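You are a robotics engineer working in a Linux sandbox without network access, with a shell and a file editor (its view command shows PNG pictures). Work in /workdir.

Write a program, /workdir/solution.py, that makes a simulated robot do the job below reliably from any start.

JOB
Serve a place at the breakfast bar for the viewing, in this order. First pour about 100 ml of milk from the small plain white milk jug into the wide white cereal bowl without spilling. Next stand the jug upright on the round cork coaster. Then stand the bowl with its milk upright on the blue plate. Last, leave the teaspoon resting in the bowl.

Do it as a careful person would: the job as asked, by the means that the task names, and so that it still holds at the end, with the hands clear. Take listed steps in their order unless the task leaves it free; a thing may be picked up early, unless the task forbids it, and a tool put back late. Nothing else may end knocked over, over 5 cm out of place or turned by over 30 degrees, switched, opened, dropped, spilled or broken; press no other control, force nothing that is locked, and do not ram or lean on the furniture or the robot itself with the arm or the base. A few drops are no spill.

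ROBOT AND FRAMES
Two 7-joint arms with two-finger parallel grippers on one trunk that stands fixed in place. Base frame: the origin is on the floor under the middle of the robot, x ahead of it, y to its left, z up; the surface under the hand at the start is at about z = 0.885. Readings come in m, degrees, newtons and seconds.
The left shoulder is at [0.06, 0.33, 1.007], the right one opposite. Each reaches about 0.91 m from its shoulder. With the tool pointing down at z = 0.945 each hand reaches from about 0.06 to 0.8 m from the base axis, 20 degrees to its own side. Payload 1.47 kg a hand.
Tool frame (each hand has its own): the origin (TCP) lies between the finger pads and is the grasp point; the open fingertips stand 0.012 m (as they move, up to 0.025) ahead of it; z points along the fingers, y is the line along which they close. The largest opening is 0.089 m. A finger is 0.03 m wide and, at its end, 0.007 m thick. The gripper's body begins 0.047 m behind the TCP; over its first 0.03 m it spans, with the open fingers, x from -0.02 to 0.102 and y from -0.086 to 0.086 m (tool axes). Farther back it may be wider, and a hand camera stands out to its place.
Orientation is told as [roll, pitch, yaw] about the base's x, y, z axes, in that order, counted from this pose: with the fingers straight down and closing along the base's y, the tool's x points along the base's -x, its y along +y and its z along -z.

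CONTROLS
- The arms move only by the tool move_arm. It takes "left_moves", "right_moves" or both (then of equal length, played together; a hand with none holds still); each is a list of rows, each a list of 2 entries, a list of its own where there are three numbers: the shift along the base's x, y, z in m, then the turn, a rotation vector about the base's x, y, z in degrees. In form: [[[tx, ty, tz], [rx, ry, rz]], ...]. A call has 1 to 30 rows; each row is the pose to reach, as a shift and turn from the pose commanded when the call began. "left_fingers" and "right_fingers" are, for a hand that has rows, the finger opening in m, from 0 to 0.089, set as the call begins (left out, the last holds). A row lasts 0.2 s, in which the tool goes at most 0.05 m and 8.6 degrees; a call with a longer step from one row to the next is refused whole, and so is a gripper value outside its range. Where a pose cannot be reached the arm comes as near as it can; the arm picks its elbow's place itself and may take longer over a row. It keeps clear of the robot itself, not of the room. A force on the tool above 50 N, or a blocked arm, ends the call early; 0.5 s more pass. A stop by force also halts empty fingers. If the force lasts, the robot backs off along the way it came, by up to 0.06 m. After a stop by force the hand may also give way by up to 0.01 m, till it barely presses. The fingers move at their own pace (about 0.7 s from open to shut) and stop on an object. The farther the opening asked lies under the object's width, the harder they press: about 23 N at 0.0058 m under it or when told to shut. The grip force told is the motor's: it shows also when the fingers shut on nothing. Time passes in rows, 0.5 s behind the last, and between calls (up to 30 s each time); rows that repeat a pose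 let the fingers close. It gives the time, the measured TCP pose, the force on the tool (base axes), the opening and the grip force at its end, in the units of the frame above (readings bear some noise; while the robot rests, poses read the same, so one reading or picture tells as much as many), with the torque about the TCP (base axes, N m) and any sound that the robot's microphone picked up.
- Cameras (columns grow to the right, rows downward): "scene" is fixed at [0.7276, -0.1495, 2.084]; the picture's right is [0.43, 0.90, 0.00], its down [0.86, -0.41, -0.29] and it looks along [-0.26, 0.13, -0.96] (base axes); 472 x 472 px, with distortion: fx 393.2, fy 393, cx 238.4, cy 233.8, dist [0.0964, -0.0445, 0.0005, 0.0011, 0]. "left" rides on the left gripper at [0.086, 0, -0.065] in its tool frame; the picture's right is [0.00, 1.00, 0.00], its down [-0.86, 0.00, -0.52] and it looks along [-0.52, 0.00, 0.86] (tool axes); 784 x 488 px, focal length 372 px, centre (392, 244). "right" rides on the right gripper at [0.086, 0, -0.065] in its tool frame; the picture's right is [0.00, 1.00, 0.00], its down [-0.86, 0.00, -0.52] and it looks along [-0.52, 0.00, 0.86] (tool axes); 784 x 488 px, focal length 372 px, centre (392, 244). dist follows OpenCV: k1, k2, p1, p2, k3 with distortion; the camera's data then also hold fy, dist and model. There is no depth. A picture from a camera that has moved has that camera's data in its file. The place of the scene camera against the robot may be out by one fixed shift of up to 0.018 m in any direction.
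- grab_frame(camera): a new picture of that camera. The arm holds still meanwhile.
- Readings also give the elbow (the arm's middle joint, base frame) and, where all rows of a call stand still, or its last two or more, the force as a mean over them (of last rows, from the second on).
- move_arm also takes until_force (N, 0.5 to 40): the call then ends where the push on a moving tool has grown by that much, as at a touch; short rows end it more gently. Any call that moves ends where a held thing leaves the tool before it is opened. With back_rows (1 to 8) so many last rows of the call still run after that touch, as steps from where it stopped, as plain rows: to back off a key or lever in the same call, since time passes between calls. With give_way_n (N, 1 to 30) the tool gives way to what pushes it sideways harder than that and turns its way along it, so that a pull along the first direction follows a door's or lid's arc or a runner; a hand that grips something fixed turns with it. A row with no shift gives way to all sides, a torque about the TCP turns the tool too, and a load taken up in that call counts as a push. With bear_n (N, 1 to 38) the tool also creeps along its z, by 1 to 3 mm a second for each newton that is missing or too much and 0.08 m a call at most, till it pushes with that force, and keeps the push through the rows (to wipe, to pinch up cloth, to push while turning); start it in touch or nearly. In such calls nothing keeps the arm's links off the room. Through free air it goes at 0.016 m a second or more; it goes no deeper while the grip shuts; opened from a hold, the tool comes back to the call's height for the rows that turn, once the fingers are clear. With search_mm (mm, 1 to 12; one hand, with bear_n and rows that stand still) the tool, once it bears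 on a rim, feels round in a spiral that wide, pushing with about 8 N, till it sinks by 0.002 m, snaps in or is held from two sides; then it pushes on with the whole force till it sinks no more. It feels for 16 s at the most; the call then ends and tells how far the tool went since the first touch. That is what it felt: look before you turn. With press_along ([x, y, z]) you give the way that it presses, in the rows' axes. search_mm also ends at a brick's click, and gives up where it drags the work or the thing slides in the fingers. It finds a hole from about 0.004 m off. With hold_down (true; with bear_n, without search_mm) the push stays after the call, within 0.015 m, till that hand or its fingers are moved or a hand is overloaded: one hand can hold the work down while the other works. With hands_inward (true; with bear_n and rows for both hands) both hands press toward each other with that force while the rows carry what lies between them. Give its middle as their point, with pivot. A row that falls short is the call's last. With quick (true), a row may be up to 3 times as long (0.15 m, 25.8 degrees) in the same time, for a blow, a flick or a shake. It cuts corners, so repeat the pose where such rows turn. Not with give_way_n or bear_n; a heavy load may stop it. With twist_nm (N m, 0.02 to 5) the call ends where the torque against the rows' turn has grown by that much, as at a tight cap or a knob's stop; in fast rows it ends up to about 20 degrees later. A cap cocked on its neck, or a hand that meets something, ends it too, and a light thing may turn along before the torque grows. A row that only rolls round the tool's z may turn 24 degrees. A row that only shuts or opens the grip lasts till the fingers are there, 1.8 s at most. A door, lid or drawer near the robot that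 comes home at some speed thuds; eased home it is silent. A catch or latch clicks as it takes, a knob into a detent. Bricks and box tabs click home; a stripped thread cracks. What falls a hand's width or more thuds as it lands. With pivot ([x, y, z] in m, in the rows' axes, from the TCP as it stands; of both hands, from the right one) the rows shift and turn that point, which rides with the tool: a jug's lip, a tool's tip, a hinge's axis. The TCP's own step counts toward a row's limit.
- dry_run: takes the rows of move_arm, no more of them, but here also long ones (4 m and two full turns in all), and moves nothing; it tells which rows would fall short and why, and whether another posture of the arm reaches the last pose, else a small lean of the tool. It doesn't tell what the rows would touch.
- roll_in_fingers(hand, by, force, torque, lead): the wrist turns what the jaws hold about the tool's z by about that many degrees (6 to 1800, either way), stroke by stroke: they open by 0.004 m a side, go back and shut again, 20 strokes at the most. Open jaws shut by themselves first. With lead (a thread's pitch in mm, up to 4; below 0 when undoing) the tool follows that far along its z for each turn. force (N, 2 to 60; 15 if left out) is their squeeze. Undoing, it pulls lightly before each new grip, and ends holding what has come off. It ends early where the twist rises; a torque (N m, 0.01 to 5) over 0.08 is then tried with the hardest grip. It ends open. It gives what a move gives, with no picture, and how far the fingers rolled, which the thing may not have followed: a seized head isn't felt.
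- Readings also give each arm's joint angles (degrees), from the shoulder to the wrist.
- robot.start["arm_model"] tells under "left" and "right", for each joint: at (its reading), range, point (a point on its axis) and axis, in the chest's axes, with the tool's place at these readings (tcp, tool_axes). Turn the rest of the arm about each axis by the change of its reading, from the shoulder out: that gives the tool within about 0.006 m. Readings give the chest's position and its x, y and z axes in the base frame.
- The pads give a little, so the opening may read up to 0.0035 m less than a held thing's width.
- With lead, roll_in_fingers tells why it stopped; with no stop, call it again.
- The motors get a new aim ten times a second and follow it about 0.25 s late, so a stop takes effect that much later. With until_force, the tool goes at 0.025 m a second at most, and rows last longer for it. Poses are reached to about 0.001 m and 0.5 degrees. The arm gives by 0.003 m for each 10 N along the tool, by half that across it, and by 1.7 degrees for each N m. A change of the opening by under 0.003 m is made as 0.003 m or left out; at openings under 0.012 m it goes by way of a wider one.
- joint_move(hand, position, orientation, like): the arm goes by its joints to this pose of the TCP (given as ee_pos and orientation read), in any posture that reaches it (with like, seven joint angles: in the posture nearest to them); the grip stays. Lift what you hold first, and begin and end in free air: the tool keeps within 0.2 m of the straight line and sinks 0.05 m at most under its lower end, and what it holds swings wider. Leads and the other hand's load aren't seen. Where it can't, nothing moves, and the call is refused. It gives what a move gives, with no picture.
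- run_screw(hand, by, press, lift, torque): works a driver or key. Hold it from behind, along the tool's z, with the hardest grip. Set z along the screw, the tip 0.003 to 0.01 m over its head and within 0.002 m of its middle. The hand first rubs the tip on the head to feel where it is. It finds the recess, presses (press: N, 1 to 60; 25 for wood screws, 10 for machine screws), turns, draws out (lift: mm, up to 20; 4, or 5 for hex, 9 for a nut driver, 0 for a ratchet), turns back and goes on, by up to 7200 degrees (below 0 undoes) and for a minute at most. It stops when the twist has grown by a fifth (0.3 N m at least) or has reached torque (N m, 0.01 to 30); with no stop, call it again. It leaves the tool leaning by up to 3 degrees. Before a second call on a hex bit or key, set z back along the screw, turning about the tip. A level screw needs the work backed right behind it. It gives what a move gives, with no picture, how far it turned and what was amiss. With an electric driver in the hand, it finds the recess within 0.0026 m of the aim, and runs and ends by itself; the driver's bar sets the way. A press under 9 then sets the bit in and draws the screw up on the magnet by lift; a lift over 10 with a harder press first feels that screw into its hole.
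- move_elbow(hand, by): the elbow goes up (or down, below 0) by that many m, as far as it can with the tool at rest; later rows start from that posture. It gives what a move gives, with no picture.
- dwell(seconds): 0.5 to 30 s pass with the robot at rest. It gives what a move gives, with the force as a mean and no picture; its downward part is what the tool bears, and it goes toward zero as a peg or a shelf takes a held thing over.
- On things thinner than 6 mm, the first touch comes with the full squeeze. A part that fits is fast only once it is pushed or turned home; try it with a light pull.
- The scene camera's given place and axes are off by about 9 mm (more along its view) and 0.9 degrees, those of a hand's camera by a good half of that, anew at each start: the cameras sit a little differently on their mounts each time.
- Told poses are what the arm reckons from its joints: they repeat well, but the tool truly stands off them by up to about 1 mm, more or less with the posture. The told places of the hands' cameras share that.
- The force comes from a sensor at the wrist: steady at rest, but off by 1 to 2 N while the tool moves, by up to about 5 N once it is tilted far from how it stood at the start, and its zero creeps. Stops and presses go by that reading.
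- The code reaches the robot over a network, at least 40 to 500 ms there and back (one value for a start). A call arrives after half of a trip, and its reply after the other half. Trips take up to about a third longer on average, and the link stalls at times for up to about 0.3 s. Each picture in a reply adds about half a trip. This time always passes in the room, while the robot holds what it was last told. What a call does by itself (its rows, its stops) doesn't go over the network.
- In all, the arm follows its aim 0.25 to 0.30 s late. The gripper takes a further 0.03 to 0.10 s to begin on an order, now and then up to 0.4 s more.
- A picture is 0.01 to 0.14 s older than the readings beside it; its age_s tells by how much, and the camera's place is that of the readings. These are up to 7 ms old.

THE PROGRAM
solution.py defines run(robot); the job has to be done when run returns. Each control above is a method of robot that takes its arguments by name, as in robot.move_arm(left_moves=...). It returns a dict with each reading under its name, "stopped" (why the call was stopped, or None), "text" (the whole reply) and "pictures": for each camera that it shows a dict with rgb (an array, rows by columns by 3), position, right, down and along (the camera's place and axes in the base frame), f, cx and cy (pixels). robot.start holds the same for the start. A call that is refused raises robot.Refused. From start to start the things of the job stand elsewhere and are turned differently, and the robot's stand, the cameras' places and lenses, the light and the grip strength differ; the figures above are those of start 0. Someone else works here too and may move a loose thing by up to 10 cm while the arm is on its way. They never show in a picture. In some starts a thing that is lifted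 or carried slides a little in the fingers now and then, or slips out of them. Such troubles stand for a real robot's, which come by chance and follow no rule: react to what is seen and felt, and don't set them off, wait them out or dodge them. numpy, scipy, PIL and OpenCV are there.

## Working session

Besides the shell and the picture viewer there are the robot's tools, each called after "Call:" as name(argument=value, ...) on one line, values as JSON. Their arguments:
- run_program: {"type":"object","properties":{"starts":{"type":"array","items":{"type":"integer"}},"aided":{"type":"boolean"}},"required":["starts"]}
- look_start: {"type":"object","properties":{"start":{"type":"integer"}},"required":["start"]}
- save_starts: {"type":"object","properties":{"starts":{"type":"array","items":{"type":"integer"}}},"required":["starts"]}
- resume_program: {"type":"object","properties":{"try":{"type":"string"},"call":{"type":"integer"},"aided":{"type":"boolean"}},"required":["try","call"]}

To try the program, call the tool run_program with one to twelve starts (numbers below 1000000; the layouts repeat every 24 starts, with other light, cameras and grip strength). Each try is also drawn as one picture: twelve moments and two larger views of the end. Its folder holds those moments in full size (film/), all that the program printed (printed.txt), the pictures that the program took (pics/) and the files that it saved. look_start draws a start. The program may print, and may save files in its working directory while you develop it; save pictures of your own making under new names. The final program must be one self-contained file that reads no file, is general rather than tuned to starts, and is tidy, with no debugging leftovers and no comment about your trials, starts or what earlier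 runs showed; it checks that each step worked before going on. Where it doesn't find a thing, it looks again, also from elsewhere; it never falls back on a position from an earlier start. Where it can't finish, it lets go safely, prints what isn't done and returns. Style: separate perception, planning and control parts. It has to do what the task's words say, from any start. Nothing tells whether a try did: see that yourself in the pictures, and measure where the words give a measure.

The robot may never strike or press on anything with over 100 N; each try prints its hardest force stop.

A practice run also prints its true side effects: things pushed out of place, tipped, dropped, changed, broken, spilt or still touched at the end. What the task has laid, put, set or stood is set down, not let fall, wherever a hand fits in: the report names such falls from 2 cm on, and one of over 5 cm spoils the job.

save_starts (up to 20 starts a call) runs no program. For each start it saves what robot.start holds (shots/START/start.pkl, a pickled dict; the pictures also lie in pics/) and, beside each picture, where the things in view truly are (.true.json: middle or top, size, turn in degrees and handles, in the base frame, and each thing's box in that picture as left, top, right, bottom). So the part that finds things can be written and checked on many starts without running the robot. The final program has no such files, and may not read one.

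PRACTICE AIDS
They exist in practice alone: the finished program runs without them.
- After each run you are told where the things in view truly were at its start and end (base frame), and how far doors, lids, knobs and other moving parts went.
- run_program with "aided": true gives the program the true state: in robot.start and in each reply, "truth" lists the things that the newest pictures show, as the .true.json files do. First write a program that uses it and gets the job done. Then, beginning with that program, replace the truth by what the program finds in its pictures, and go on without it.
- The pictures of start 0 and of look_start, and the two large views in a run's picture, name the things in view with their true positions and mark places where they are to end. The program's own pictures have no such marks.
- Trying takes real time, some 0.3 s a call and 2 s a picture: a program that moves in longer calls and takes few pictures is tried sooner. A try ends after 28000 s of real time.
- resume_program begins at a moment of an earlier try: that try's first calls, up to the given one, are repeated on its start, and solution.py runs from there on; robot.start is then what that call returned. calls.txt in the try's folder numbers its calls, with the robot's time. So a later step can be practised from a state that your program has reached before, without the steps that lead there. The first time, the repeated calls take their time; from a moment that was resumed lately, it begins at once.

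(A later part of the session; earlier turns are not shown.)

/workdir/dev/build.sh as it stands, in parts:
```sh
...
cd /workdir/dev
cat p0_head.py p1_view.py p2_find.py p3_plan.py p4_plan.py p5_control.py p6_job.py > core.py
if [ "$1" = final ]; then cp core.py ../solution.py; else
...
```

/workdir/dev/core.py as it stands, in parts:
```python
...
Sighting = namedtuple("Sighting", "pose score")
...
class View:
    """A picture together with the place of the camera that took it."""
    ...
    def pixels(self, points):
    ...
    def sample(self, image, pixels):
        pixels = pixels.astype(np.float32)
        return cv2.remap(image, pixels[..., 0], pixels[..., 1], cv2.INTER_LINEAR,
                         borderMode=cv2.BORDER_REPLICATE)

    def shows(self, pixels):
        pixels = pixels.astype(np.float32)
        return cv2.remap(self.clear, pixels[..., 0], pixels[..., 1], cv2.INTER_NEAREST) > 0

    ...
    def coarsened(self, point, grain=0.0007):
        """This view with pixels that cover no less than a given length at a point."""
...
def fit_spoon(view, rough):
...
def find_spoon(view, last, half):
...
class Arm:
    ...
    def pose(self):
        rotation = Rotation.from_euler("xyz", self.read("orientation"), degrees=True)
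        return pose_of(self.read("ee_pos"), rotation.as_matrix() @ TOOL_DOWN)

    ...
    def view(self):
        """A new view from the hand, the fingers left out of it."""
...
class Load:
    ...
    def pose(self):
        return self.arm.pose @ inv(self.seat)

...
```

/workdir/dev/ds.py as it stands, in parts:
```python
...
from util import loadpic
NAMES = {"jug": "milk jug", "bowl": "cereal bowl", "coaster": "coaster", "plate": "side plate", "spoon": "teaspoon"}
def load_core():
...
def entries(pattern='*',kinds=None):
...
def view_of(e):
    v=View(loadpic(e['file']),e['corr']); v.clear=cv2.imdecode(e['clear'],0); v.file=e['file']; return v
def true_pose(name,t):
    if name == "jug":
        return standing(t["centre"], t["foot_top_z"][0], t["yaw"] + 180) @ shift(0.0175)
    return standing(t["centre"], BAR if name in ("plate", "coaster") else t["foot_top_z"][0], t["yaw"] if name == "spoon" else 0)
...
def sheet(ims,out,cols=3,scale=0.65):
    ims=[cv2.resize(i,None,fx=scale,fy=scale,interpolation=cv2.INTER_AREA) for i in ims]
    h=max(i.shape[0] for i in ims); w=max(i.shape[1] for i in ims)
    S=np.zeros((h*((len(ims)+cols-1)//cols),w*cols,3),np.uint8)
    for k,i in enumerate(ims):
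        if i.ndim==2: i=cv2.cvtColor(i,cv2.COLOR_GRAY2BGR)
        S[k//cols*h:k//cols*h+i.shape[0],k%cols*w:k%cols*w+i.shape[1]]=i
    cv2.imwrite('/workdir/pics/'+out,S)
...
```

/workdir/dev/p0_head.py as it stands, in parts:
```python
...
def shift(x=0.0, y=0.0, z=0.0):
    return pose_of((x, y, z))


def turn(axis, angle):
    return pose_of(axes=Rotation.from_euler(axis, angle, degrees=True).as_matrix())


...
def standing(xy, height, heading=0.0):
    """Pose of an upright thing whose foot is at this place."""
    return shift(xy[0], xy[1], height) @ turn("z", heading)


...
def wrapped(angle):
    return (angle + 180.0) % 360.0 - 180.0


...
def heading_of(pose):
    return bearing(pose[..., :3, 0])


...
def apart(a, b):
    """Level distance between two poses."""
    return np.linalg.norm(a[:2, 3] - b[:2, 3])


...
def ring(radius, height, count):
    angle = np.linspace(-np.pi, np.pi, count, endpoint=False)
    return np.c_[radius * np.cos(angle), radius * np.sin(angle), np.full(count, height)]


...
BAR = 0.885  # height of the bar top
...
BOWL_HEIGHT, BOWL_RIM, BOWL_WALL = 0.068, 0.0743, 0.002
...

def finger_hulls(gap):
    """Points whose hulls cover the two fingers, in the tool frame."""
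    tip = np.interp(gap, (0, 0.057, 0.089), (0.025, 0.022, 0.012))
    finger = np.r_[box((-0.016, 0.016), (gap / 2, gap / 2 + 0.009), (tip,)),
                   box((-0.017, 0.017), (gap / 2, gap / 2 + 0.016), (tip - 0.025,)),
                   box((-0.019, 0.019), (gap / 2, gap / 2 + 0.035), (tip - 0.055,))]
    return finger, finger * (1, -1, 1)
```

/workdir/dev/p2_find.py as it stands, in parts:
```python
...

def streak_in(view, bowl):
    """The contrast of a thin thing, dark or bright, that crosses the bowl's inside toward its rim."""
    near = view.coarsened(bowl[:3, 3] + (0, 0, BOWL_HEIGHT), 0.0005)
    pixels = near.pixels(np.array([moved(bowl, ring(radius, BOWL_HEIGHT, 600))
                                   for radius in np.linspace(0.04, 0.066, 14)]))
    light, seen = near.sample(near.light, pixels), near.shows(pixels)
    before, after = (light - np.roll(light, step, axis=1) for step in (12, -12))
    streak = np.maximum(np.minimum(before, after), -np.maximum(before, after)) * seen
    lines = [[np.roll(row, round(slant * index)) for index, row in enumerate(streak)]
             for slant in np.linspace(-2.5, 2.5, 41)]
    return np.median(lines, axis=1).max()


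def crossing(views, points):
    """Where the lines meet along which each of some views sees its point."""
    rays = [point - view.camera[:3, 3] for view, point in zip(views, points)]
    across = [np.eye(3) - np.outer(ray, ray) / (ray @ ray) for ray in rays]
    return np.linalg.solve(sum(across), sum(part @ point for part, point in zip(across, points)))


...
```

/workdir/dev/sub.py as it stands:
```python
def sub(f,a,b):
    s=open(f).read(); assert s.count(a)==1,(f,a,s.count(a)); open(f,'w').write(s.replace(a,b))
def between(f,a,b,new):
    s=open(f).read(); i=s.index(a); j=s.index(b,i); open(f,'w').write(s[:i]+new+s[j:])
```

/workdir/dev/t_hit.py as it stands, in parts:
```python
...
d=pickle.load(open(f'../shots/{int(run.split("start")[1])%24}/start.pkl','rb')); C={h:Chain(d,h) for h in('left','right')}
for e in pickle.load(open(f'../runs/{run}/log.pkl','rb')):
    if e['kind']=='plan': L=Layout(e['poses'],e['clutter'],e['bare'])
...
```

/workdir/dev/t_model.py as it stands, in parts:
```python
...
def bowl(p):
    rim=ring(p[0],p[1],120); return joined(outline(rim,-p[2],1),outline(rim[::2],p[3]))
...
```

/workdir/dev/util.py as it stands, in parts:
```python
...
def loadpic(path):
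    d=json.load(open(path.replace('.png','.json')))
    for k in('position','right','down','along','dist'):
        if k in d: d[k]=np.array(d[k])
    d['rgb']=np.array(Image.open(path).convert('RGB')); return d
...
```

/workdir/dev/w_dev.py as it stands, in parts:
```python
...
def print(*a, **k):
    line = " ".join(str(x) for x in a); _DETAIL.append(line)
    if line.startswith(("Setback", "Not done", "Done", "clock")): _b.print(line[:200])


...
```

```bash
cd /workdir/dev; export OMP_NUM_THREADS=1 OPENBLAS_NUM_THREADS=1; cat ds.py; cat > t_119.py <<'E'
from ds import *
from util import loadpic
run='043_start119'
log=pickle.load(open(f'../runs/{run}/log.pkl','rb'))
import glob
pics=[p for p in sorted(glob.glob(f'../runs/{run}/pics/*.png')) if not os.path.basename(p).startswith('000')]
ims=[]
for e in log:
    if e['kind']=='spoon' and 'teaspoon' in e['truth']:
        if e['n'] in [x[0] for x in ims]: continue
        t=e['truth']['teaspoon']; T=standing(t['centre'],BAR,t['yaw']); p,s=e['out']
        pic=loadpic(pics[e['n']-1]); v=View(pic,e['corr'])
        f=fit_spoon(v,T); fs=find_spoon(v,T,0.03)
        print(e['n'],os.path.basename(pics[e['n']-1]),f'{s:.2f} off {apart(p,T)*1000:.0f}' if p is not None else None,f'fit@true {f.score:.2f} near {fs.score:.2f}', v.pixels(T[:3,3]).round())
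        c=v.pixels(T[:3,3]).astype(int); im=cv2.copyMakeBorder(cv2.cvtColor(pic['rgb'],cv2.COLOR_RGB2BGR),100,100,100,100,0)[c[1]:c[1]+200,c[0]:c[0]+200]
        if im.shape[:2]==(200,200): im=cv2.resize(im,None,fx=2,fy=2,interpolation=cv2.INTER_CUBIC); cv2.putText(im,f"{e['n']} {s:.2f}",(4,20),0,.6,(0,0,255),2); ims.append((e['n'],im))
sheet([i for _,i in ims[:12]],'a.png',4,1)
E
python t_119.py | head -40
```

```text
import glob,pickle,os,sys,time,json
import numpy as np,cv2
from util import loadpic
NAMES = {"jug": "milk jug", "bowl": "cereal bowl", "coaster": "coaster", "plate": "side plate", "spoon": "teaspoon"}
def load_core():
    g={}
    exec(''.join(open(f'/workdir/dev/{p}.py').read() for p in ['p0_head','p1_view','p2_find','p3_plan','p4_plan']),g); return g
globals().update(load_core())
np.set_printoptions(precision=4,suppress=True,linewidth=170)
def pics(run):
    return [x for x in sorted(glob.glob(run+'/pics/*.png'),key=lambda p:int(os.path.basename(p).split('_')[0])) if '/000_' not in x]
def entries(pattern='*',kinds=None):
    for run in sorted(glob.glob('/workdir/runs/'+pattern)):
        if not os.path.exists(run+'/log.pkl'): continue
        P=pics(run)
        for e in pickle.load(open(run+'/log.pkl','rb')):
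            if kinds and e['kind'] not in kinds: continue
            e['run']=run; e['name']=os.path.basename(run)
            if 'n' in e:
                if e['n']>len(P): continue
                e['file']=P[e['n']-1]
            yield e
def view_of(e):
    v=View(loadpic(e['file']),e['corr']); v.clear=cv2.imdecode(e['clear'],0); v.file=e['file']; return v
def true_pose(name,t):
    if name == "jug":
        return standing(t["centre"], t["foot_top_z"][0], t["yaw"] + 180) @ shift(0.0175)
    return standing(t["centre"], BAR if name in ("plate", "coaster") else t["foot_top_z"][0], t["yaw"] if name == "spoon" else 0)
def draw(v,items,file=None):
    im=cv2.cvtColor(loadpic(v.file)['rgb'],cv2.COLOR_RGB2BGR).copy()
    im[v.clear==0]=im[v.clear==0]//2+np.array([40,0,0],np.uint8)
    for pts,col in items:
        for p in v.pixels(pts): cv2.circle(im,(int(round(p[0]*8)),int(round(p[1]*8))),8,col,-1,cv2.LINE_AA,3)
    return im
def sheet(ims,out,cols=3,scale=0.65):
    ims=[cv2.resize(i,None,fx=scale,fy=scale,interpolation=cv2.INTER_AREA) for i in ims]
    h=max(i.shape[0] for i in ims); w=max(i.shape[1] for i in ims)
    S=np.zeros((h*((len(ims)+cols-1)//cols),w*cols,3),np.uint8)
    for k,i in enumerate(ims):
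        if i.ndim==2: i=cv2.cvtColor(i,cv2.COLOR_GRAY2BGR)
        S[k//cols*h:k//cols*h+i.shape[0],k%cols*w:k%cols*w+i.shape[1]]=i
    cv2.imwrite('/workdir/pics/'+out,S)
def crop(v,c,half,pts=(),size=240,stretch=True,text=''):
    im=cv2.cvtColor(loadpic(v.file)['rgb'],cv2.COLOR_RGB2BGR)
    p=v.pixels(c); r=half/v.grain(c); k=size/2/r
    M=np.array([[k,0,size/2-k*p[0]],[0,k,size/2-k*p[1]]]); o=cv2.warpAffine(im,M,(size,size),flags=cv2.INTER_CUBIC)
    if stretch:
        m=cv2.warpAffine(v.clear,M,(size,size))>0; lo,hi=np.percentile(o[m],[10,99]) if m.any() else (0,255); o=np.clip((o-lo*.9)*255/(hi-lo*.9),0,255).astype(np.uint8).copy()
    for P,col in pts:
        for q in (v.pixels(P) if P.shape[1]==3 else P)@M[:,:2].T+M[:,2]: cv2.circle(o,tuple(np.round(q).astype(int)),0,col,-1)
    cv2.putText(o,text,(2,12),0,.42,(0,0,255),1)
    return o

def last_of(e,name,noise=0.002):
    if len(e['args'])==2: return e['args']
    c,half,foot=e['args']; t=e['truth'].get(NAMES[name]); rng=np.random.default_rng(e['n'])
    h=heading_of(true_pose(name,t))+rng.normal()*2 if t and half<.5 else 0
    return standing(c+rng.normal(size=2)*noise*(half<.5),foot,h),half
1 004_left.png 0.47 off 6 fit@true 0.75 near 0.47 [194. 178.]
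2 006_left.png 0.29 off 744 fit@true 0.00 near 0.00 [ 255. -147.]
3 010_right.png 0.25 off 270 fit@true 0.00 near 0.00 [-61. 177.]
4 013_right.png 0.30 off 413 fit@true 0.00 near 0.00 [-257. -158.]
5 016_scene.png 0.45 off 1113 fit@true 0.42 near 0.44 [275. 119.]
2 006_left.png 0.29 off 744 fit@true 0.00 near 0.00 [ 255. -147.]
3 010_right.png 0.25 off 270 fit@true 0.00 near 0.00 [-61. 177.]
4 013_right.png 0.30 off 413 fit@true 0.00 near 0.00 [-257. -158.]
6 019_left.png 0.52 off 4 fit@true 0.75 near 0.52 [244. 179.]
7 021_left.png 0.35 off 328 fit@true 0.00 near 0.00 [ 377. -146.]
8 025_right.png 0.24 off 262 fit@true 0.40 near 0.03 [ -9. 177.]
9 028_right.png 0.28 off 289 fit@true 0.00 near 0.00 [-129. -158.]
10 031_scene.png 0.49 off 245 fit@true 0.43 near 0.44 [275. 119.]
2 006_left.png 0.29 off 744 fit@true 0.00 near 0.00 [ 255. -147.]
3 010_right.png 0.25 off 270 fit@true 0.00 near 0.00 [-61. 177.]
4 013_right.png 0.30 off 413 fit@true 0.00 near 0.00 [-257. -158.]
7 021_left.png 0.35 off 328 fit@true 0.00 near 0.00 [ 377. -146.]
8 025_right.png 0.24 off 262 fit@true 0.40 near 0.03 [ -9. 177.]
9 028_right.png 0.28 off 289 fit@true 0.00 near 0.00 [-129. -158.]
11 034_left.png 0.42 off 6 fit@true 0.78 near 0.43 [142. 179.]
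12 036_left.png 0.23 off 296 fit@true 0.00 near 0.00 [ 129. -147.]
13 040_right.png 0.23 off 347 fit@true 0.00 near 0.00 [-114.  179.]
14 043_right.png 0.16 off 698 fit@true 0.00 near 0.00 [-381. -158.]
15 046_scene.png 0.45 off 342 fit@true 0.46 near 0.44 [275. 119.]
16 049_left.png 0.42 off 6 fit@true 0.72 near 0.42 [197. 178.]
17 051_left.png 0.30 off 743 fit@true 0.00 near 0.00 [ 254. -146.]
18 055_right.png 0.25 off 311 fit@true 0.00 near 0.00 [-59. 176.]
19 057_right.png 0.29 off 412 fit@true 0.00 near 0.00 [-255. -160.]
20 060_scene.png 0.46 off 1113 fit@true 0.45 near 0.44 [275. 119.]
17 051_left.png 0.30 off 743 fit@true 0.00 near 0.00 [ 254. -146.]
18 055_right.png 0.25 off 311 fit@true 0.00 near 0.00 [-59. 176.]
19 057_right.png 0.29 off 412 fit@true 0.00 near 0.00 [-255. -160.]
21 062_left.png 0.53 off 4 fit@true 0.78 near 0.54 [246. 177.]
22 065_left.png 0.26 off 402 fit@true 0.00 near 0.00 [ 375. -150.]
23 068_right.png 0.22 off 255 fit@true 0.39 near 0.02 [ -9. 178.]
24 071_right.png 0.31 off 293 fit@true 0.00 near 0.00 [-126. -156.]
25 074_scene.png 0.45 off 237 fit@true 0.43 near 0.44 [275. 119.]
17 051_left.png 0.30 off 743 fit@true 0.00 near 0.00 [ 254. -146.]
18 055_right.png 0.25 off 311 fit@true 0.00 near 0.00 [-59. 176.]
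19 057_right.png 0.29 off 412 fit@true 0.00 near 0.00 [-255. -160.]Exception ignored on flushing sys.stdout:
BrokenPipeError: [Errno 32] Broken pipe
```

View /workdir/runs/043_start119/pics/004_left.png

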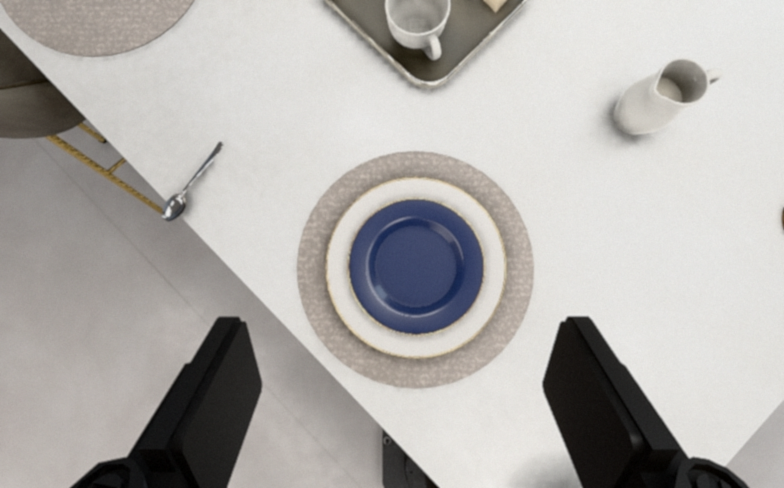

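```bash
cd /workdir/dev; export OMP_NUM_THREADS=1 OPENBLAS_NUM_THREADS=1; grep -n "spoon" ../runs/043_start119/detail.txt | tail -22; cat > t_sc.py <<'E'
from ds import *
from collections import defaultdict
for name in ('spoon','jug','bowl','plate','coaster'):
  R=defaultdict(list); seen=set()
  for e in entries('04[0-9]*',[name]):
    if (e['name'],e['n']) in seen: continue
    seen.add((e['name'],e['n']))
    p,s=e['out']; half=e['args'][1]; t=e['truth'].get(NAMES[name])
    if p is None: continue
    ok=bool(t) and apart(p,true_pose(name,t))<0.015
    R[('scene' if 'scene' in e['file'] else 'far' if half>.5 else 'near',ok)].append((round(float(s),2),e['name'][9:],e['n']))
  for k in sorted(R): print(name,k,len(R[k]),sorted(R[k],reverse=not k[1])[:8])
E
python t_sc.py
```

```text
42:Setback: can't find the spoon
83:Setback: can't find the spoon
126:Setback: can't find the spoon
169:Setback: can't find the spoon
212:Setback: can't find the spoon
234:   [186] pic81 spoon:  (0.7668,0.4724,0.885) h147 s0.54 d363 err [-4.2 -0.6  0. ] -1
294:[288] t=863 PLAN spoon left pitch 75 skew 180 cost 4.7 goal (0.7342,0.3852,0.910) h-110
295:   [292] pic109 spoon:  (0.7691,0.4751,0.885) h148 s0.64 d4 err [-1.9  2.1  0. ] 0
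296:   [294] pic110 spoon:  (0.7705,0.4750,0.885) h149 s0.71 d1 err [-0.5  2.   0. ] 1
297:   [298] pic111 close spoon 0.88 d0.4 true-exp [-1.5  1.5  0. ] -1 tilt 0
298:   [300] pic112 close spoon 0.85 d1.1 true-exp [-1.5  1.5  0. ] -1 tilt 0
302:   pic113 held spoon tilt 0/0 off [ 1.  2. -0.] gap 0.0068
304:   [311] release spoon dz -2.5 gap 0.0068
306:   pic114 spoon in bowl 0.24293181
spoon ('far', np.False_) 143 [(0.44, '117', 1), (0.44, '114', 1), (0.41, '98', 1), (0.41, '131', 1), (0.4, '120', 1), (0.4, '115', 1), (0.4, '107', 1), (0.4, '104', 1)]
spoon ('far', np.True_) 65 [(0.32, '108', 3), (0.35, '103', 3), (0.38, '103', 3), (0.39, '119', 31), (0.4, '118', 3), (0.41, '119', 56), (0.41, '119', 76), (0.42, '119', 11)]
spoon ('near', np.True_) 67 [(0.47, '97', 29), (0.54, '131', 40), (0.55, '106', 37), (0.55, '130', 34), (0.57, '101', 28), (0.58, '117', 39), (0.58, '117', 40), (0.58, '118', 41)]
spoon ('scene', np.False_) 17 [(0.89, '116', 5), (0.49, '119', 10), (0.48, '119', 75), (0.48, '119', 70), (0.48, '119', 55), (0.47, '119', 60), (0.47, '119', 50), (0.47, '119', 45)]
jug ('far', np.False_) 105 [(0.45, '121', 2), (0.45, '112', 4), (0.45, '104', 2), (0.43, '122', 4), (0.43, '122', 2), (0.43, '106', 4), (0.42, '130', 2), (0.42, '120', 4)]
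jug ('far', np.True_) 103 [(0.66, '119', 21), (0.68, '119', 1), (0.68, '98', 1), (0.69, '119', 36), (0.7, '119', 16), (0.7, '119', 66), (0.7, '119', 81), (0.71, '119', 6)]
jug ('near', np.True_) 165 [(0.69, '115', 6), (0.72, '124', 6), (0.74, '124', 5), (0.76, '102', 5), (0.77, '102', 6), (0.77, '103', 5), (0.77, '103', 5), (0.77, '103', 6)]
bowl ('far', np.False_) 103 [(0.52, '108', 3), (0.47, '120', 1), (0.42, '114', 1), (0.36, '119', 67), (0.35, '119', 52), (0.32, '109', 2), (0.31, '119', 68), (0.3, '97', 2)]
bowl ('far', np.True_) 105 [(0.26, '125', 1), (0.29, '119', 7), (0.31, '102', 1), (0.32, '104', 1), (0.34, '119', 22), (0.35, '119', 37), (0.35, '99', 1), (0.38, '119', 82)]
bowl ('near', np.True_) 364 [(0.4, '115', 21), (0.42, '100', 41), (0.43, '119', 113), (0.44, '115', 15), (0.44, '124', 40), (0.45, '106', 40), (0.45, '116', 38), (0.47, '115', 17)]
plate ('far', np.False_) 55 [(0.27, '131', 1), (0.21, '117', 1), (0.21, '104', 1), (0.2, '124', 4), (0.2, '119', 17), (0.2, '107', 1), (0.17, '119', 77), (0.16, '119', 32)]
plate ('far', np.True_) 153 [(0.41, '122', 3), (0.43, '104', 3), (0.45, '115', 1), (0.45, '129', 1), (0.47, '130', 3), (0.53, '106', 3), (0.54, '127', 4), (0.55, '105', 1)]
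plate ('near', np.True_) 60 [(0.68, '98', 26), (0.7, '107', 44), (0.7, '116', 29), (0.73, '109', 33), (0.75, '120', 27), (0.75, '126', 40), (0.75, '128', 24), (0.76, '113', 26)]
coaster ('far', np.False_) 114 [(0.47, '117', 4), (0.42, '129', 4), (0.29, '130', 2), (0.28, '131', 4), (0.28, '111', 2), (0.26, '112', 2), (0.25, '128', 2), (0.25, '117', 2)]
coaster ('far', np.True_) 94 [(0.97, '114', 3), (0.97, '119', 11), (0.97, '119', 41), (0.98, '115', 3), (0.98, '116', 1), (0.99, '101', 1), (0.99, '103', 4), (0.99, '103', 4)]
coaster ('near', np.True_) 85 [(0.74, '107', 30), (0.77, '105', 40), (0.77, '119', 100), (0.78, '114', 26), (0.79, '101', 19), (0.79, '102', 28), (0.8, '109', 28), (0.8, '118', 31)]
```

```bash
cd /workdir; ls runs/043_start131 runs/043_start131/film; cat runs/043_start131/printed.txt; tail -32 runs/043_start131/detail.txt; tail -32 runs/043_start131/calls.txt; grep -n "spoon" runs/043_start116/detail.txt | head
```

```text
runs/043_start131:
calls.txt
detail.txt
film
film.png
log.pkl
pics
printed.txt
solution.py

runs/043_start131/film:
00_0s.png
01_23s.png
02_74s.png
03_96s.png
04_122s.png
05_148s.png
06_197s.png
07_236s.png
08_278s.png
09_329s.png
10_409s.png
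11_465s.png
Setback: stopped in row 11 (right hand): the held thing left the tool; the commanded pose is now the measured one
Setback: stopped in row 23 (left hand): the held thing left the tool; the commanded pose is now the measured one
Done, with about 98 ml of milk in the bowl
[R13stop] [R13stop] jug@9:moved72 [R11stop] [R6] ml0/0.06 slid [h3] ml0/0.07 r122w51 ml10/0.70 r31w74 ml98/0.81 [h1] bowl@30:moved53 pick8 fallenNone streak0.41
clock 465.0 calls 195 pics 45 cpu 82
   [123] pic28 close jug 0.90 d0.7 true-exp [ 1.4 -0.7  0. ] 4 tilt 0
   [127] pic29 jug:  (0.6620,-0.2939,0.891) h125 s0.91 d1 err [ 0.8 -2.4  0.5] 1
   [127] pic29 coaster:  (0.6562,-0.2952,0.885) h0 s0.87 d1 err [-0.8 -4.2  0. ] 0
[127] t=309 PLAN bowl right pitch 70 skew -100 cost 0.3 goal (0.3490,-0.1369,0.918) h60
   [132] pic30 bowl:  (0.2537,-0.4852,0.886) h0 s0.85 d53 err [ 1.7 -0.2  1.2] 0
[132] t=321 PLAN bowl right pitch 70 skew -120 cost 0.3 goal (0.3490,-0.1369,0.918) h75
   [136] pic31 bowl:  (0.2540,-0.4859,0.886) h0 s0.86 d1 err [ 2.  -0.9  1.4] 0
   [138] pic32 bowl:  (0.2541,-0.4856,0.886) h0 s0.85 d0 err [ 2.1 -0.6  1.1] 0
   [142] pic33 close bowl 0.66 d0.8 true-exp [-2.1  0.6 -1.1] 0 tilt 0
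   [144] pic34 close bowl 0.50 d1.4 true-exp [-2.1  0.6 -1.1] 0 tilt 0
   [145] shut gap 0.0124 force 26.6 F [-1.5, -0.2, 0.3] z 0.9464
   [146] way 0.39/0.34 s0.2 foot mm [22 22 22 22 23 48 48 48 48 48 48 33] [ 22 -28  32 139  -6  67   8]
   pic35 held bowl tilt 1/0 off [ 0. -2. -5.] gap 0.012
   [149] pic35 plate:  (0.3506,-0.1341,0.885) h0 s0.93 d3 err [0.6 0.9 0. ] 0
   [151] release bowl dz 3.3 gap 0.012
   [156] pic36 bowl:  (0.3514,-0.1348,0.899) h0 s0.84 d1 err [0.4 1.2 0.6] 0
   [156] pic36 plate:  (0.3507,-0.1348,0.885) h0 s0.93 d1 err [0.7 0.2 0. ] 0
[162] t=382 PLAN spoon left pitch 75 skew 0 cost 3.2 goal (0.3876,0.1126,0.910) h-98
   [166] pic39 spoon:  (0.3049,0.2989,0.885) h109 s0.58 d8 err [-2.1  4.9  0. ] 1
   [168] pic40 spoon:  (0.3080,0.2912,0.885) h109 s0.54 d8 err [ 1.  -2.8  0. ] 1
   [172] pic41 close spoon 0.69 d1.8 true-exp [ 3. -0.  0.] -1 tilt 0
   [174] pic42 close spoon 0.61 d1.3 true-exp [ 3. -0.  0.] -1 tilt 0
   [176] shut gap 0.0080 force 27.0 F [-0.5, -0.5, 0.8] z 0.9151
   [177] way 0.39/0.15 s1.3 foot mm [36 15 15 15 15 15 15 18 18 38 43 25] [ 34 -18 -10 142  14  53  97]
   [180] way 0.26/0.22 s0.9 foot mm [ 75  54  83 102 102 102 102 102 102 114 125 132] [ 41  -3   8 110  13  63 126]
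   STOPPED stopped in row 23 (left hand): the held thing left the tool; the commanded pose is now the measured one
Setback: stopped in row 23 (left hand): the held thing left the tool; the commanded pose is now the measured one
   [191] pic43 FALLEN False true r0.030 z[0.013 0.108] tilt 37 yaw -118.0 False
   [194] pic45 bowl:  (0.3519,-0.1361,0.899) h0 s0.93 d1 err [ 0.9 -0.1  1.5] 0
   pic45 spoon in bowl 0.4070651
Done, with about 98 ml of milk in the bowl
clock 465.0 calls 195 pics 45 cpu 82
164 387.9 s dry_run
165 392.9 s move_arm
166 393.2 s grab_frame
167 398.4 s move_arm
168 398.7 s grab_frame
169 402.3 s move_arm
170 403.8 s move_arm
171 405.7 s move_arm
172 406.2 s grab_frame
173 408.9 s move_arm
174 409.2 s grab_frame
175 410.9 s move_arm
176 413.1 s move_arm
177 414.7 s move_arm
178 415.7 s dry_run
179 421.9 s move_arm
180 428.0 s move_arm
181 429.0 s dry_run
182 434.2 s move_arm
183 435.6 s dwell
184 437.8 s move_arm
185 439.6 s move_arm
186 441.9 s move_arm
187 443.5 s move_arm
188 447.1 s joint_move
189 447.6 s grab_frame
190 449.7 s joint_move
191 450.1 s grab_frame
192 456.0 s joint_move
193 460.3 s joint_move
194 460.7 s grab_frame
195 465.0 s joint_movegrep: runs/043_start116/detail.txt: No such file or directory
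```

```bash
cd /workdir; for d in runs/0[234]*; do if [ -f $d/detail.txt ]; then if grep -q "left the tool\|isn't in the fingers" $d/detail.txt && ! grep -q forced $d/detail.txt; then echo "== $d"; grep -n -B4 "left the tool\|isn't in the fingers" $d/detail.txt | grep -v "pic\|Setback" | cut -c1-150 | head -8; fi; fi; done | tail -120
```

```text
== runs/020_start61
18-   [21] shut gap 0.0689 force 27.6 F [2.0, -0.7, 1.9] z 0.9583
19-   [22] way 0.54/0.41 foot mm [26 25 30 53 53 53 53 35 54 72 93 83]
20:   STOPPED stopped in row 9 (right hand): the held thing left the tool; the commanded pose is now the measured one
--
91-[138] t=300 PLAN jug right pitch 50 skew 0 stop (0.6500,0.0400,0.885) h30
92-   [138] way 0.73/0.40 foot mm [96 96 50 25 25 25 25 25 25 25 25 25]
93:   STOPPED stopped in row 8 (right hand): the held thing left the tool; the commanded pose is now the measured one
== runs/027_start2
81-   [136] shut gap 0.0081 force 23.9 F [-0.3, 0.1, 0.0] z 0.9124
82-   [137] way 0.45/0.32 foot mm [ 20  23  48  56  48  61  92 101 101 101 106 131]
83:   STOPPED stopped in row 7 (left hand): the held thing left the tool; the commanded pose is now the measured one
== runs/027_start6
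94-   DRY left hand would fall short: row 15, 16 (row 15: joint 7 at its end (1 is at the shoulder); short by 0.02 m and 135.0 degrees; another postur
96-[155] t=308 PLAN spoon left pitch 90 skew 117 goal (0.5348,0.1130,0.943) h180
97-   [155] way 0.55/0.48 foot mm [ 20  20  20  20  20  20  20  23  48 101 101 131]
98:   STOPPED stopped in row 18 (left hand): the held thing left the tool; the commanded pose is now the measured one
== runs/028_start6
19-   [22] shut gap 0.0616 force 28.0 F [3.4, 1.6, 2.4] z 0.9841
20:   STOPPED stopped in row 4 (left hand): the held thing left the tool; the commanded pose is now the measured one
== runs/029_start6
20-   [22] shut gap 0.0616 force 27.5 F [3.6, 1.5, 2.7] z 0.9851
21-   [23] way 0.17/0.17 s0.6 foot mm [9 8 8 8 8 8 8 8 8 8 8 8] [ 71  61 -65  70   0  47  73]
22:   STOPPED stopped in row 11 (left hand): the held thing left the tool; the commanded pose is now the measured one
== runs/030_start5
79-   [125] shut gap 0.0075 force 28.0 F [0.0, -0.3, -0.2] z 0.9126
80-   [126] way 0.43/0.41 s0.7 foot mm [ 15  15  15  15  15  15  15  23  61 102 102 132] [19 16 23 85 -6 80 12]
81:   STOPPED stopped in row 1 (left hand): the held thing left the tool; the commanded pose is now the measured one
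== runs/033_start71
123-   [232] shut gap 0.0028 force 24.5 F [-0.1, 1.0, 2.6] z 0.9225
124-   [233] way 0.45/0.40 s0.9 foot mm [ 15  15  15  15  15  36  64 102 102 102 108 132] [-23  25  55  87 -28  59 -22]
125:   STOPPED stopped in row 14 (left hand): the held thing left the tool; the commanded pose is now the measured one
== runs/033_start83
18-   [21] shut gap 0.0620 force 27.5 F [-0.3, 0.1, 0.4] z 0.9844
19-   [22] way 0.33/0.31 s0.7 foot mm [ 8 26 26 26 26 26 26 26 26 26 26  8] [ -2 -27  -1 154  63  19 -78]
20:   STOPPED stopped in row 9 (right hand): the held thing left the tool; the commanded pose is now the measured one
--
29-   [44] shut gap 0.0620 force 27.4 F [-0.2, 0.6, 0.4] z 0.9847
30-   [45] way 0.27/0.26 s0.6 foot mm [26 26 26 26 26 26 26 26 26 26 18  8] [ 10 -17   5 141 -58  50 103]
31:   STOPPED stopped in row 13 (right hand): the held thing left the tool; the commanded pose is now the measured one
== runs/035_start71
130-   [183] shut gap 0.0063 force 27.0 F [-0.2, 0.8, -0.4] z 0.9177
131-   [184] way 0.40/0.35 s1.1 foot mm [ 15  15  15  15  25  37  69 102 102 102 111 132] [ 18  23   4  79 -10  62  -4]
132:   STOPPED stopped in row 7 (left hand): the held thing left the tool; the commanded pose is now the measured one
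== runs/035_start84
108-   [169] shut gap 0.0079 force 28.0 F [0.2, -0.1, 0.5] z 0.9165
109-   [170] way 0.36/0.27 s0.5 foot mm [ 15  15  15  33  65  94 103 103 103 107 122 133] [ -4  18  22  83   8  79 -89]
110:   STOPPED stopped in row 11 (left hand): the held thing left the tool; the commanded pose is now the measured one
== runs/042_start112
91-   [149] shut gap 0.0080 force 27.7 F [-0.6, -0.6, 0.0] z 0.9144
92-   [150] way 0.06/0.02 s0.9 foot mm [15 15 15 15 17 19 20 22 23 23 24 25] [  23  -16  -38  135    7   60 -105]
93:   STOPPED stopped in row 11 (left hand): the held thing left the tool; the commanded pose is now the measured one
== runs/042_start113
86-   [131] shut gap 0.0080 force 27.9 F [0.7, 0.0, 1.3] z 0.9116
== runs/042_start115
107-   [168] shut gap 0.0079 force 28.0 F [0.0, 0.1, -0.4] z 0.9146
108-   [169] way 0.21/0.20 s0.7 foot mm [15 15 15 15 15 15 15 15 15 15 23 25] [ 50 -48 -39 156 -16  60 -59]
109:   STOPPED stopped in row 11 (left hand): the held thing left the tool; the commanded pose is now the measured one
== runs/043_start127
111-   [162] shut gap 0.0079 force 27.6 F [-0.1, 0.9, 0.9] z 0.9143
112-   [163] way 0.21/0.19 s0.9 foot mm [23 15 15 15 15 15 15 23 23 23 23 25] [ -33   30   16   82    6   76 -119]
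113:   STOPPED stopped in row 14 (left hand): the held thing left the tool; the commanded pose is now the measured one
== runs/043_start131
15-   [21] shut gap 0.0620 force 26.9 F [-0.4, -1.3, -0.8] z 0.9844
16-   [22] way 0.48/0.29 s0.7 foot mm [ 8 26 26  8  8  8  8  8  8  8  8  8] [-23 -17  35 139 -50  42  97]
17:   STOPPED stopped in row 11 (right hand): the held thing left the tool; the commanded pose is now the measured one
--
100-   [176] shut gap 0.0080 force 27.0 F [-0.5, -0.5, 0.8] z 0.9151
101-   [177] way 0.39/0.15 s1.3 foot mm [36 15 15 15 15 15 15 18 18 38 43 25] [ 34 -18 -10 142  14  53  97]
102-   [180] way 0.26/0.22 s0.9 foot mm [ 75  54  83 102 102 102 102 102 102 114 125 132] [ 41  -3   8 110  13  63 126]
103:   STOPPED stopped in row 23 (left hand): the held thing left the tool; the commanded pose is now the measured one
```

```bash
cd /workdir; cat > solution.py <<'E'
def run(robot):
    print([k for k in robot.start.keys()])
    robot.move_arm(left_moves=[[[0,0,0.02],[0,0,0]],[[0,0,0.04],[0,0,0]],[[0,0,0.06],[0,0,0]]])
    robot.dwell(seconds=3)
E
```

```text
(no output)
```

Call:
resume_program(try="043_start131", call=183, aided=true)

```text
start 131: the program ran to its end; ended at 441 s after 2 calls; force stops 0; side effects: teaspoon was dropped, not set down; picture: runs/044_start131/film.png
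truly, at the start (base frame, m): milk jug middle [0.819, -0.227, 0.935], turned 11.0 degrees; cereal bowl middle [0.304, -0.471, 0.919], turned -113.0 degrees; coaster middle [0.657, -0.291, 0.888], turned -115.0 degrees; side plate middle [0.35, -0.135, 0.903], turned -90.0 degrees; teaspoon middle [0.307, 0.294, 0.892], turned 108.0 degrees; dinner plate middle [0.35, -0.135, 0.899], turned -90.0 degrees; round place mat middle [0.35, -0.135, 0.886], turned -90.0 degrees; teacup middle [0.595, 0.1, 0.92], turned -110.0 degrees
truly, at the end (base frame, m): milk jug middle [0.671, -0.306, 0.941], turned -56.0 degrees; cereal bowl middle [0.351, -0.136, 0.932], turned -53.0 degrees; coaster middle [0.657, -0.291, 0.888], turned -115.0 degrees; side plate middle [0.35, -0.135, 0.903], turned -90.0 degrees; teaspoon middle [0.362, -0.107, 0.946], turned -118.0 degrees; dinner plate middle [0.35, -0.135, 0.899], turned -90.0 degrees; round place mat middle [0.35, -0.135, 0.886], turned -90.0 degrees; teacup middle [0.595, 0.1, 0.92], turned -110.0 degrees
truly, parts that move: tap lever turns from 0 (shut) to 50 (open) degrees: 0 at the start, 0 to 0 on the way, 0 at the end
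['stopped', 'text', 'clock', 'left_ee_pos', 'left_orientation', 'left_force', 'left_mean force', 'left_ft_torque', 'left_finger_gap', 'left_finger_force', 'left_joint angles', 'left_elbow', 'right_ee_pos', 'right_orientation', 'right_force', 'right_mean force', 'right_ft_torque', 'right_finger_gap', 'right_finger_force', 'right_joint angles', 'right_elbow', 'chest position', 'chest axes', 'truth', 'pictures', 'arm_model']
```

```bash
cd /workdir/dev; export OMP_NUM_THREADS=1 OPENBLAS_NUM_THREADS=1; python - <<'E'
from sub import *
# shapes
sub('p0_head.py','''def finger_hulls(gap):''','''def resting_in(bowl, heading):
    """Pose of the spoon with its head on the bowl's floor and its handle just over the rim."""
    return standing(bowl[:2, 3], bowl[2, 3] + 0.016, heading) @ turn("y", 38) @ shift(-0.046)


def finger_hulls(gap):''')
between('p2_find.py','def streak_in(view, bowl):','def crossing(views, points):','''def find_spoon_in(view, bowl):
    """The spoon in the bowl, by the contrast of a thin thing, dark or bright, that runs up to the rim."""
    near = view.coarsened(bowl[:3, 3] + (0, 0, BOWL_HEIGHT), 0.0005)
    step, count, slants = 0.002, 600, np.linspace(-2.5, 2.5, 41)
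    radii = np.arange(0.04, 0.067, step)
    pixels = near.pixels(np.array([ring(radius, BOWL_HEIGHT, count) for radius in radii]) + bowl[:3, 3])
    light, seen = near.sample(near.light, pixels), near.shows(pixels)
    before, after = (light - np.roll(light, side, axis=1) for side in (12, -12))
    streak = np.maximum(np.minimum(before, after), -np.maximum(before, after)) * seen
    lines = np.median([[np.roll(row, round(slant * (radius - BOWL_RIM) / step))
                        for radius, row in zip(radii, streak)] for slant in slants], axis=1)
    return Sighting(resting_in(bowl, 360 * lines.max(axis=0).argmax() / count), lines.max())


''')
E
cat > t_inb.py <<'E'
from ds import *
for e in entries('04[0-3]*',['inbowl']):
    v=view_of(e); b=e['args'][0]; t=e['truth'].get('teaspoon'); s=find_spoon_in(v,b)
    T=np.array([*t['centre'][:2],np.mean(t['foot_top_z'])])
    print(e['name'],f"{e['out']:.2f} {s.score:.2f} dh {wrapped(heading_of(s.pose)-t['yaw']):.0f} tilt {t['tilt']}",((T-s.pose[:3,3])@s.pose[:3,:3]*1000).round(), np.array(t['foot_top_z'])-b[2,3])
E
python t_inb.py
```

```text
040_start100 0.42 0.42 dh 0 tilt 36 [-0. -1.  4.] [0.0011 0.0941]
040_start101 0.26 0.26 dh -1 tilt 35 [ 3. -2.  5.] [0.0013 0.0923]
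040_start102 0.29 0.29 dh 1 tilt 36 [1. 0. 4.] [-0.0002  0.0938]
040_start97 0.38 0.38 dh 4 tilt 35 [ 4. -1.  6.] [0.0008 0.0918]
040_start98 0.33 0.33 dh -0 tilt 35 [ 2. -0.  5.] [0.0014 0.0934]
040_start99 0.33 0.32 dh 3 tilt 36 [-2. -0.  1.] [-0.0004  0.0936]
042_start103 0.23 0.23 dh 3 tilt 35 [2. 1. 5.] [0.0011 0.0931]
042_start105 0.27 0.27 dh 3 tilt 36 [-1.  1.  2.] [-0.0009  0.0941]
042_start106 0.41 0.41 dh 2 tilt 34 [4. 1. 6.] [0.0004 0.0924]
042_start107 0.34 0.33 dh 2 tilt 38 [-1.  1.  3.] [-0.0018  0.0962]
042_start108 0.41 0.41 dh -2 tilt 35 [ 3. -1.  5.] [0.0004 0.0934]
042_start109 0.35 0.33 dh -0 tilt 35 [ 2. -1.  4.] [0.0003 0.0923]
042_start110 0.31 0.31 dh 4 tilt 36 [-0.  1.  4.] [-0.0009  0.0951]
042_start112 0.35 0.34 dh -2 tilt 36 [4. 3. 6.] [-0.0009  0.0941]
042_start113 0.38 0.38 dh -1 tilt 35 [-1. -1.  4.] [0.0017 0.0937]
042_start114 0.22 0.22 dh -3 tilt 36 [ 1. -4.  4.] [0.0006 0.0936]
042_start115 0.28 0.28 dh -13 tilt 94 [3. 4. 7.] [-0.0001  0.0969]
042_start116 0.33 0.34 dh 2 tilt 35 [-0.  2.  5.] [0.0018 0.0948]
043_start103 0.23 0.23 dh -1 tilt 35 [ 1. -1.  5.] [0.0018 0.0938]
043_start117 0.31 0.31 dh 12 tilt 90 [-1. -2.  4.] [-0.0009  0.0981]
043_start118 0.46 0.48 dh 1 tilt 36 [-1.  2.  3.] [0.0011 0.0941]
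043_start119 0.24 0.24 dh -3 tilt 35 [-0.  1.  4.] [0.0007 0.0947]
043_start120 0.30 0.30 dh 1 tilt 35 [ 1. -0.  6.] [0.0021 0.0941]
043_start124 0.25 0.25 dh 5 tilt 36 [-1.  5.  3.] [0.0009 0.0939]
043_start126 0.29 0.30 dh 3 tilt 35 [ 1. -0.  3.] [-0.     0.093]
043_start127 0.28 0.28 dh 0 tilt 35 [ 2. -1.  6.] [0.0016 0.0936]
043_start128 0.29 0.29 dh 2 tilt 34 [5. 3. 6.] [0.0002 0.0912]
043_start129 0.45 0.45 dh 1 tilt 36 [2. 2. 5.] [0.0011 0.0941]
043_start130 0.39 0.39 dh 1 tilt 35 [3. 1. 5.] [0.0003 0.0933]
043_start131 0.41 0.42 dh 6 tilt 37 [ 3. -2.  5.] [-0.0015  0.0935]
```

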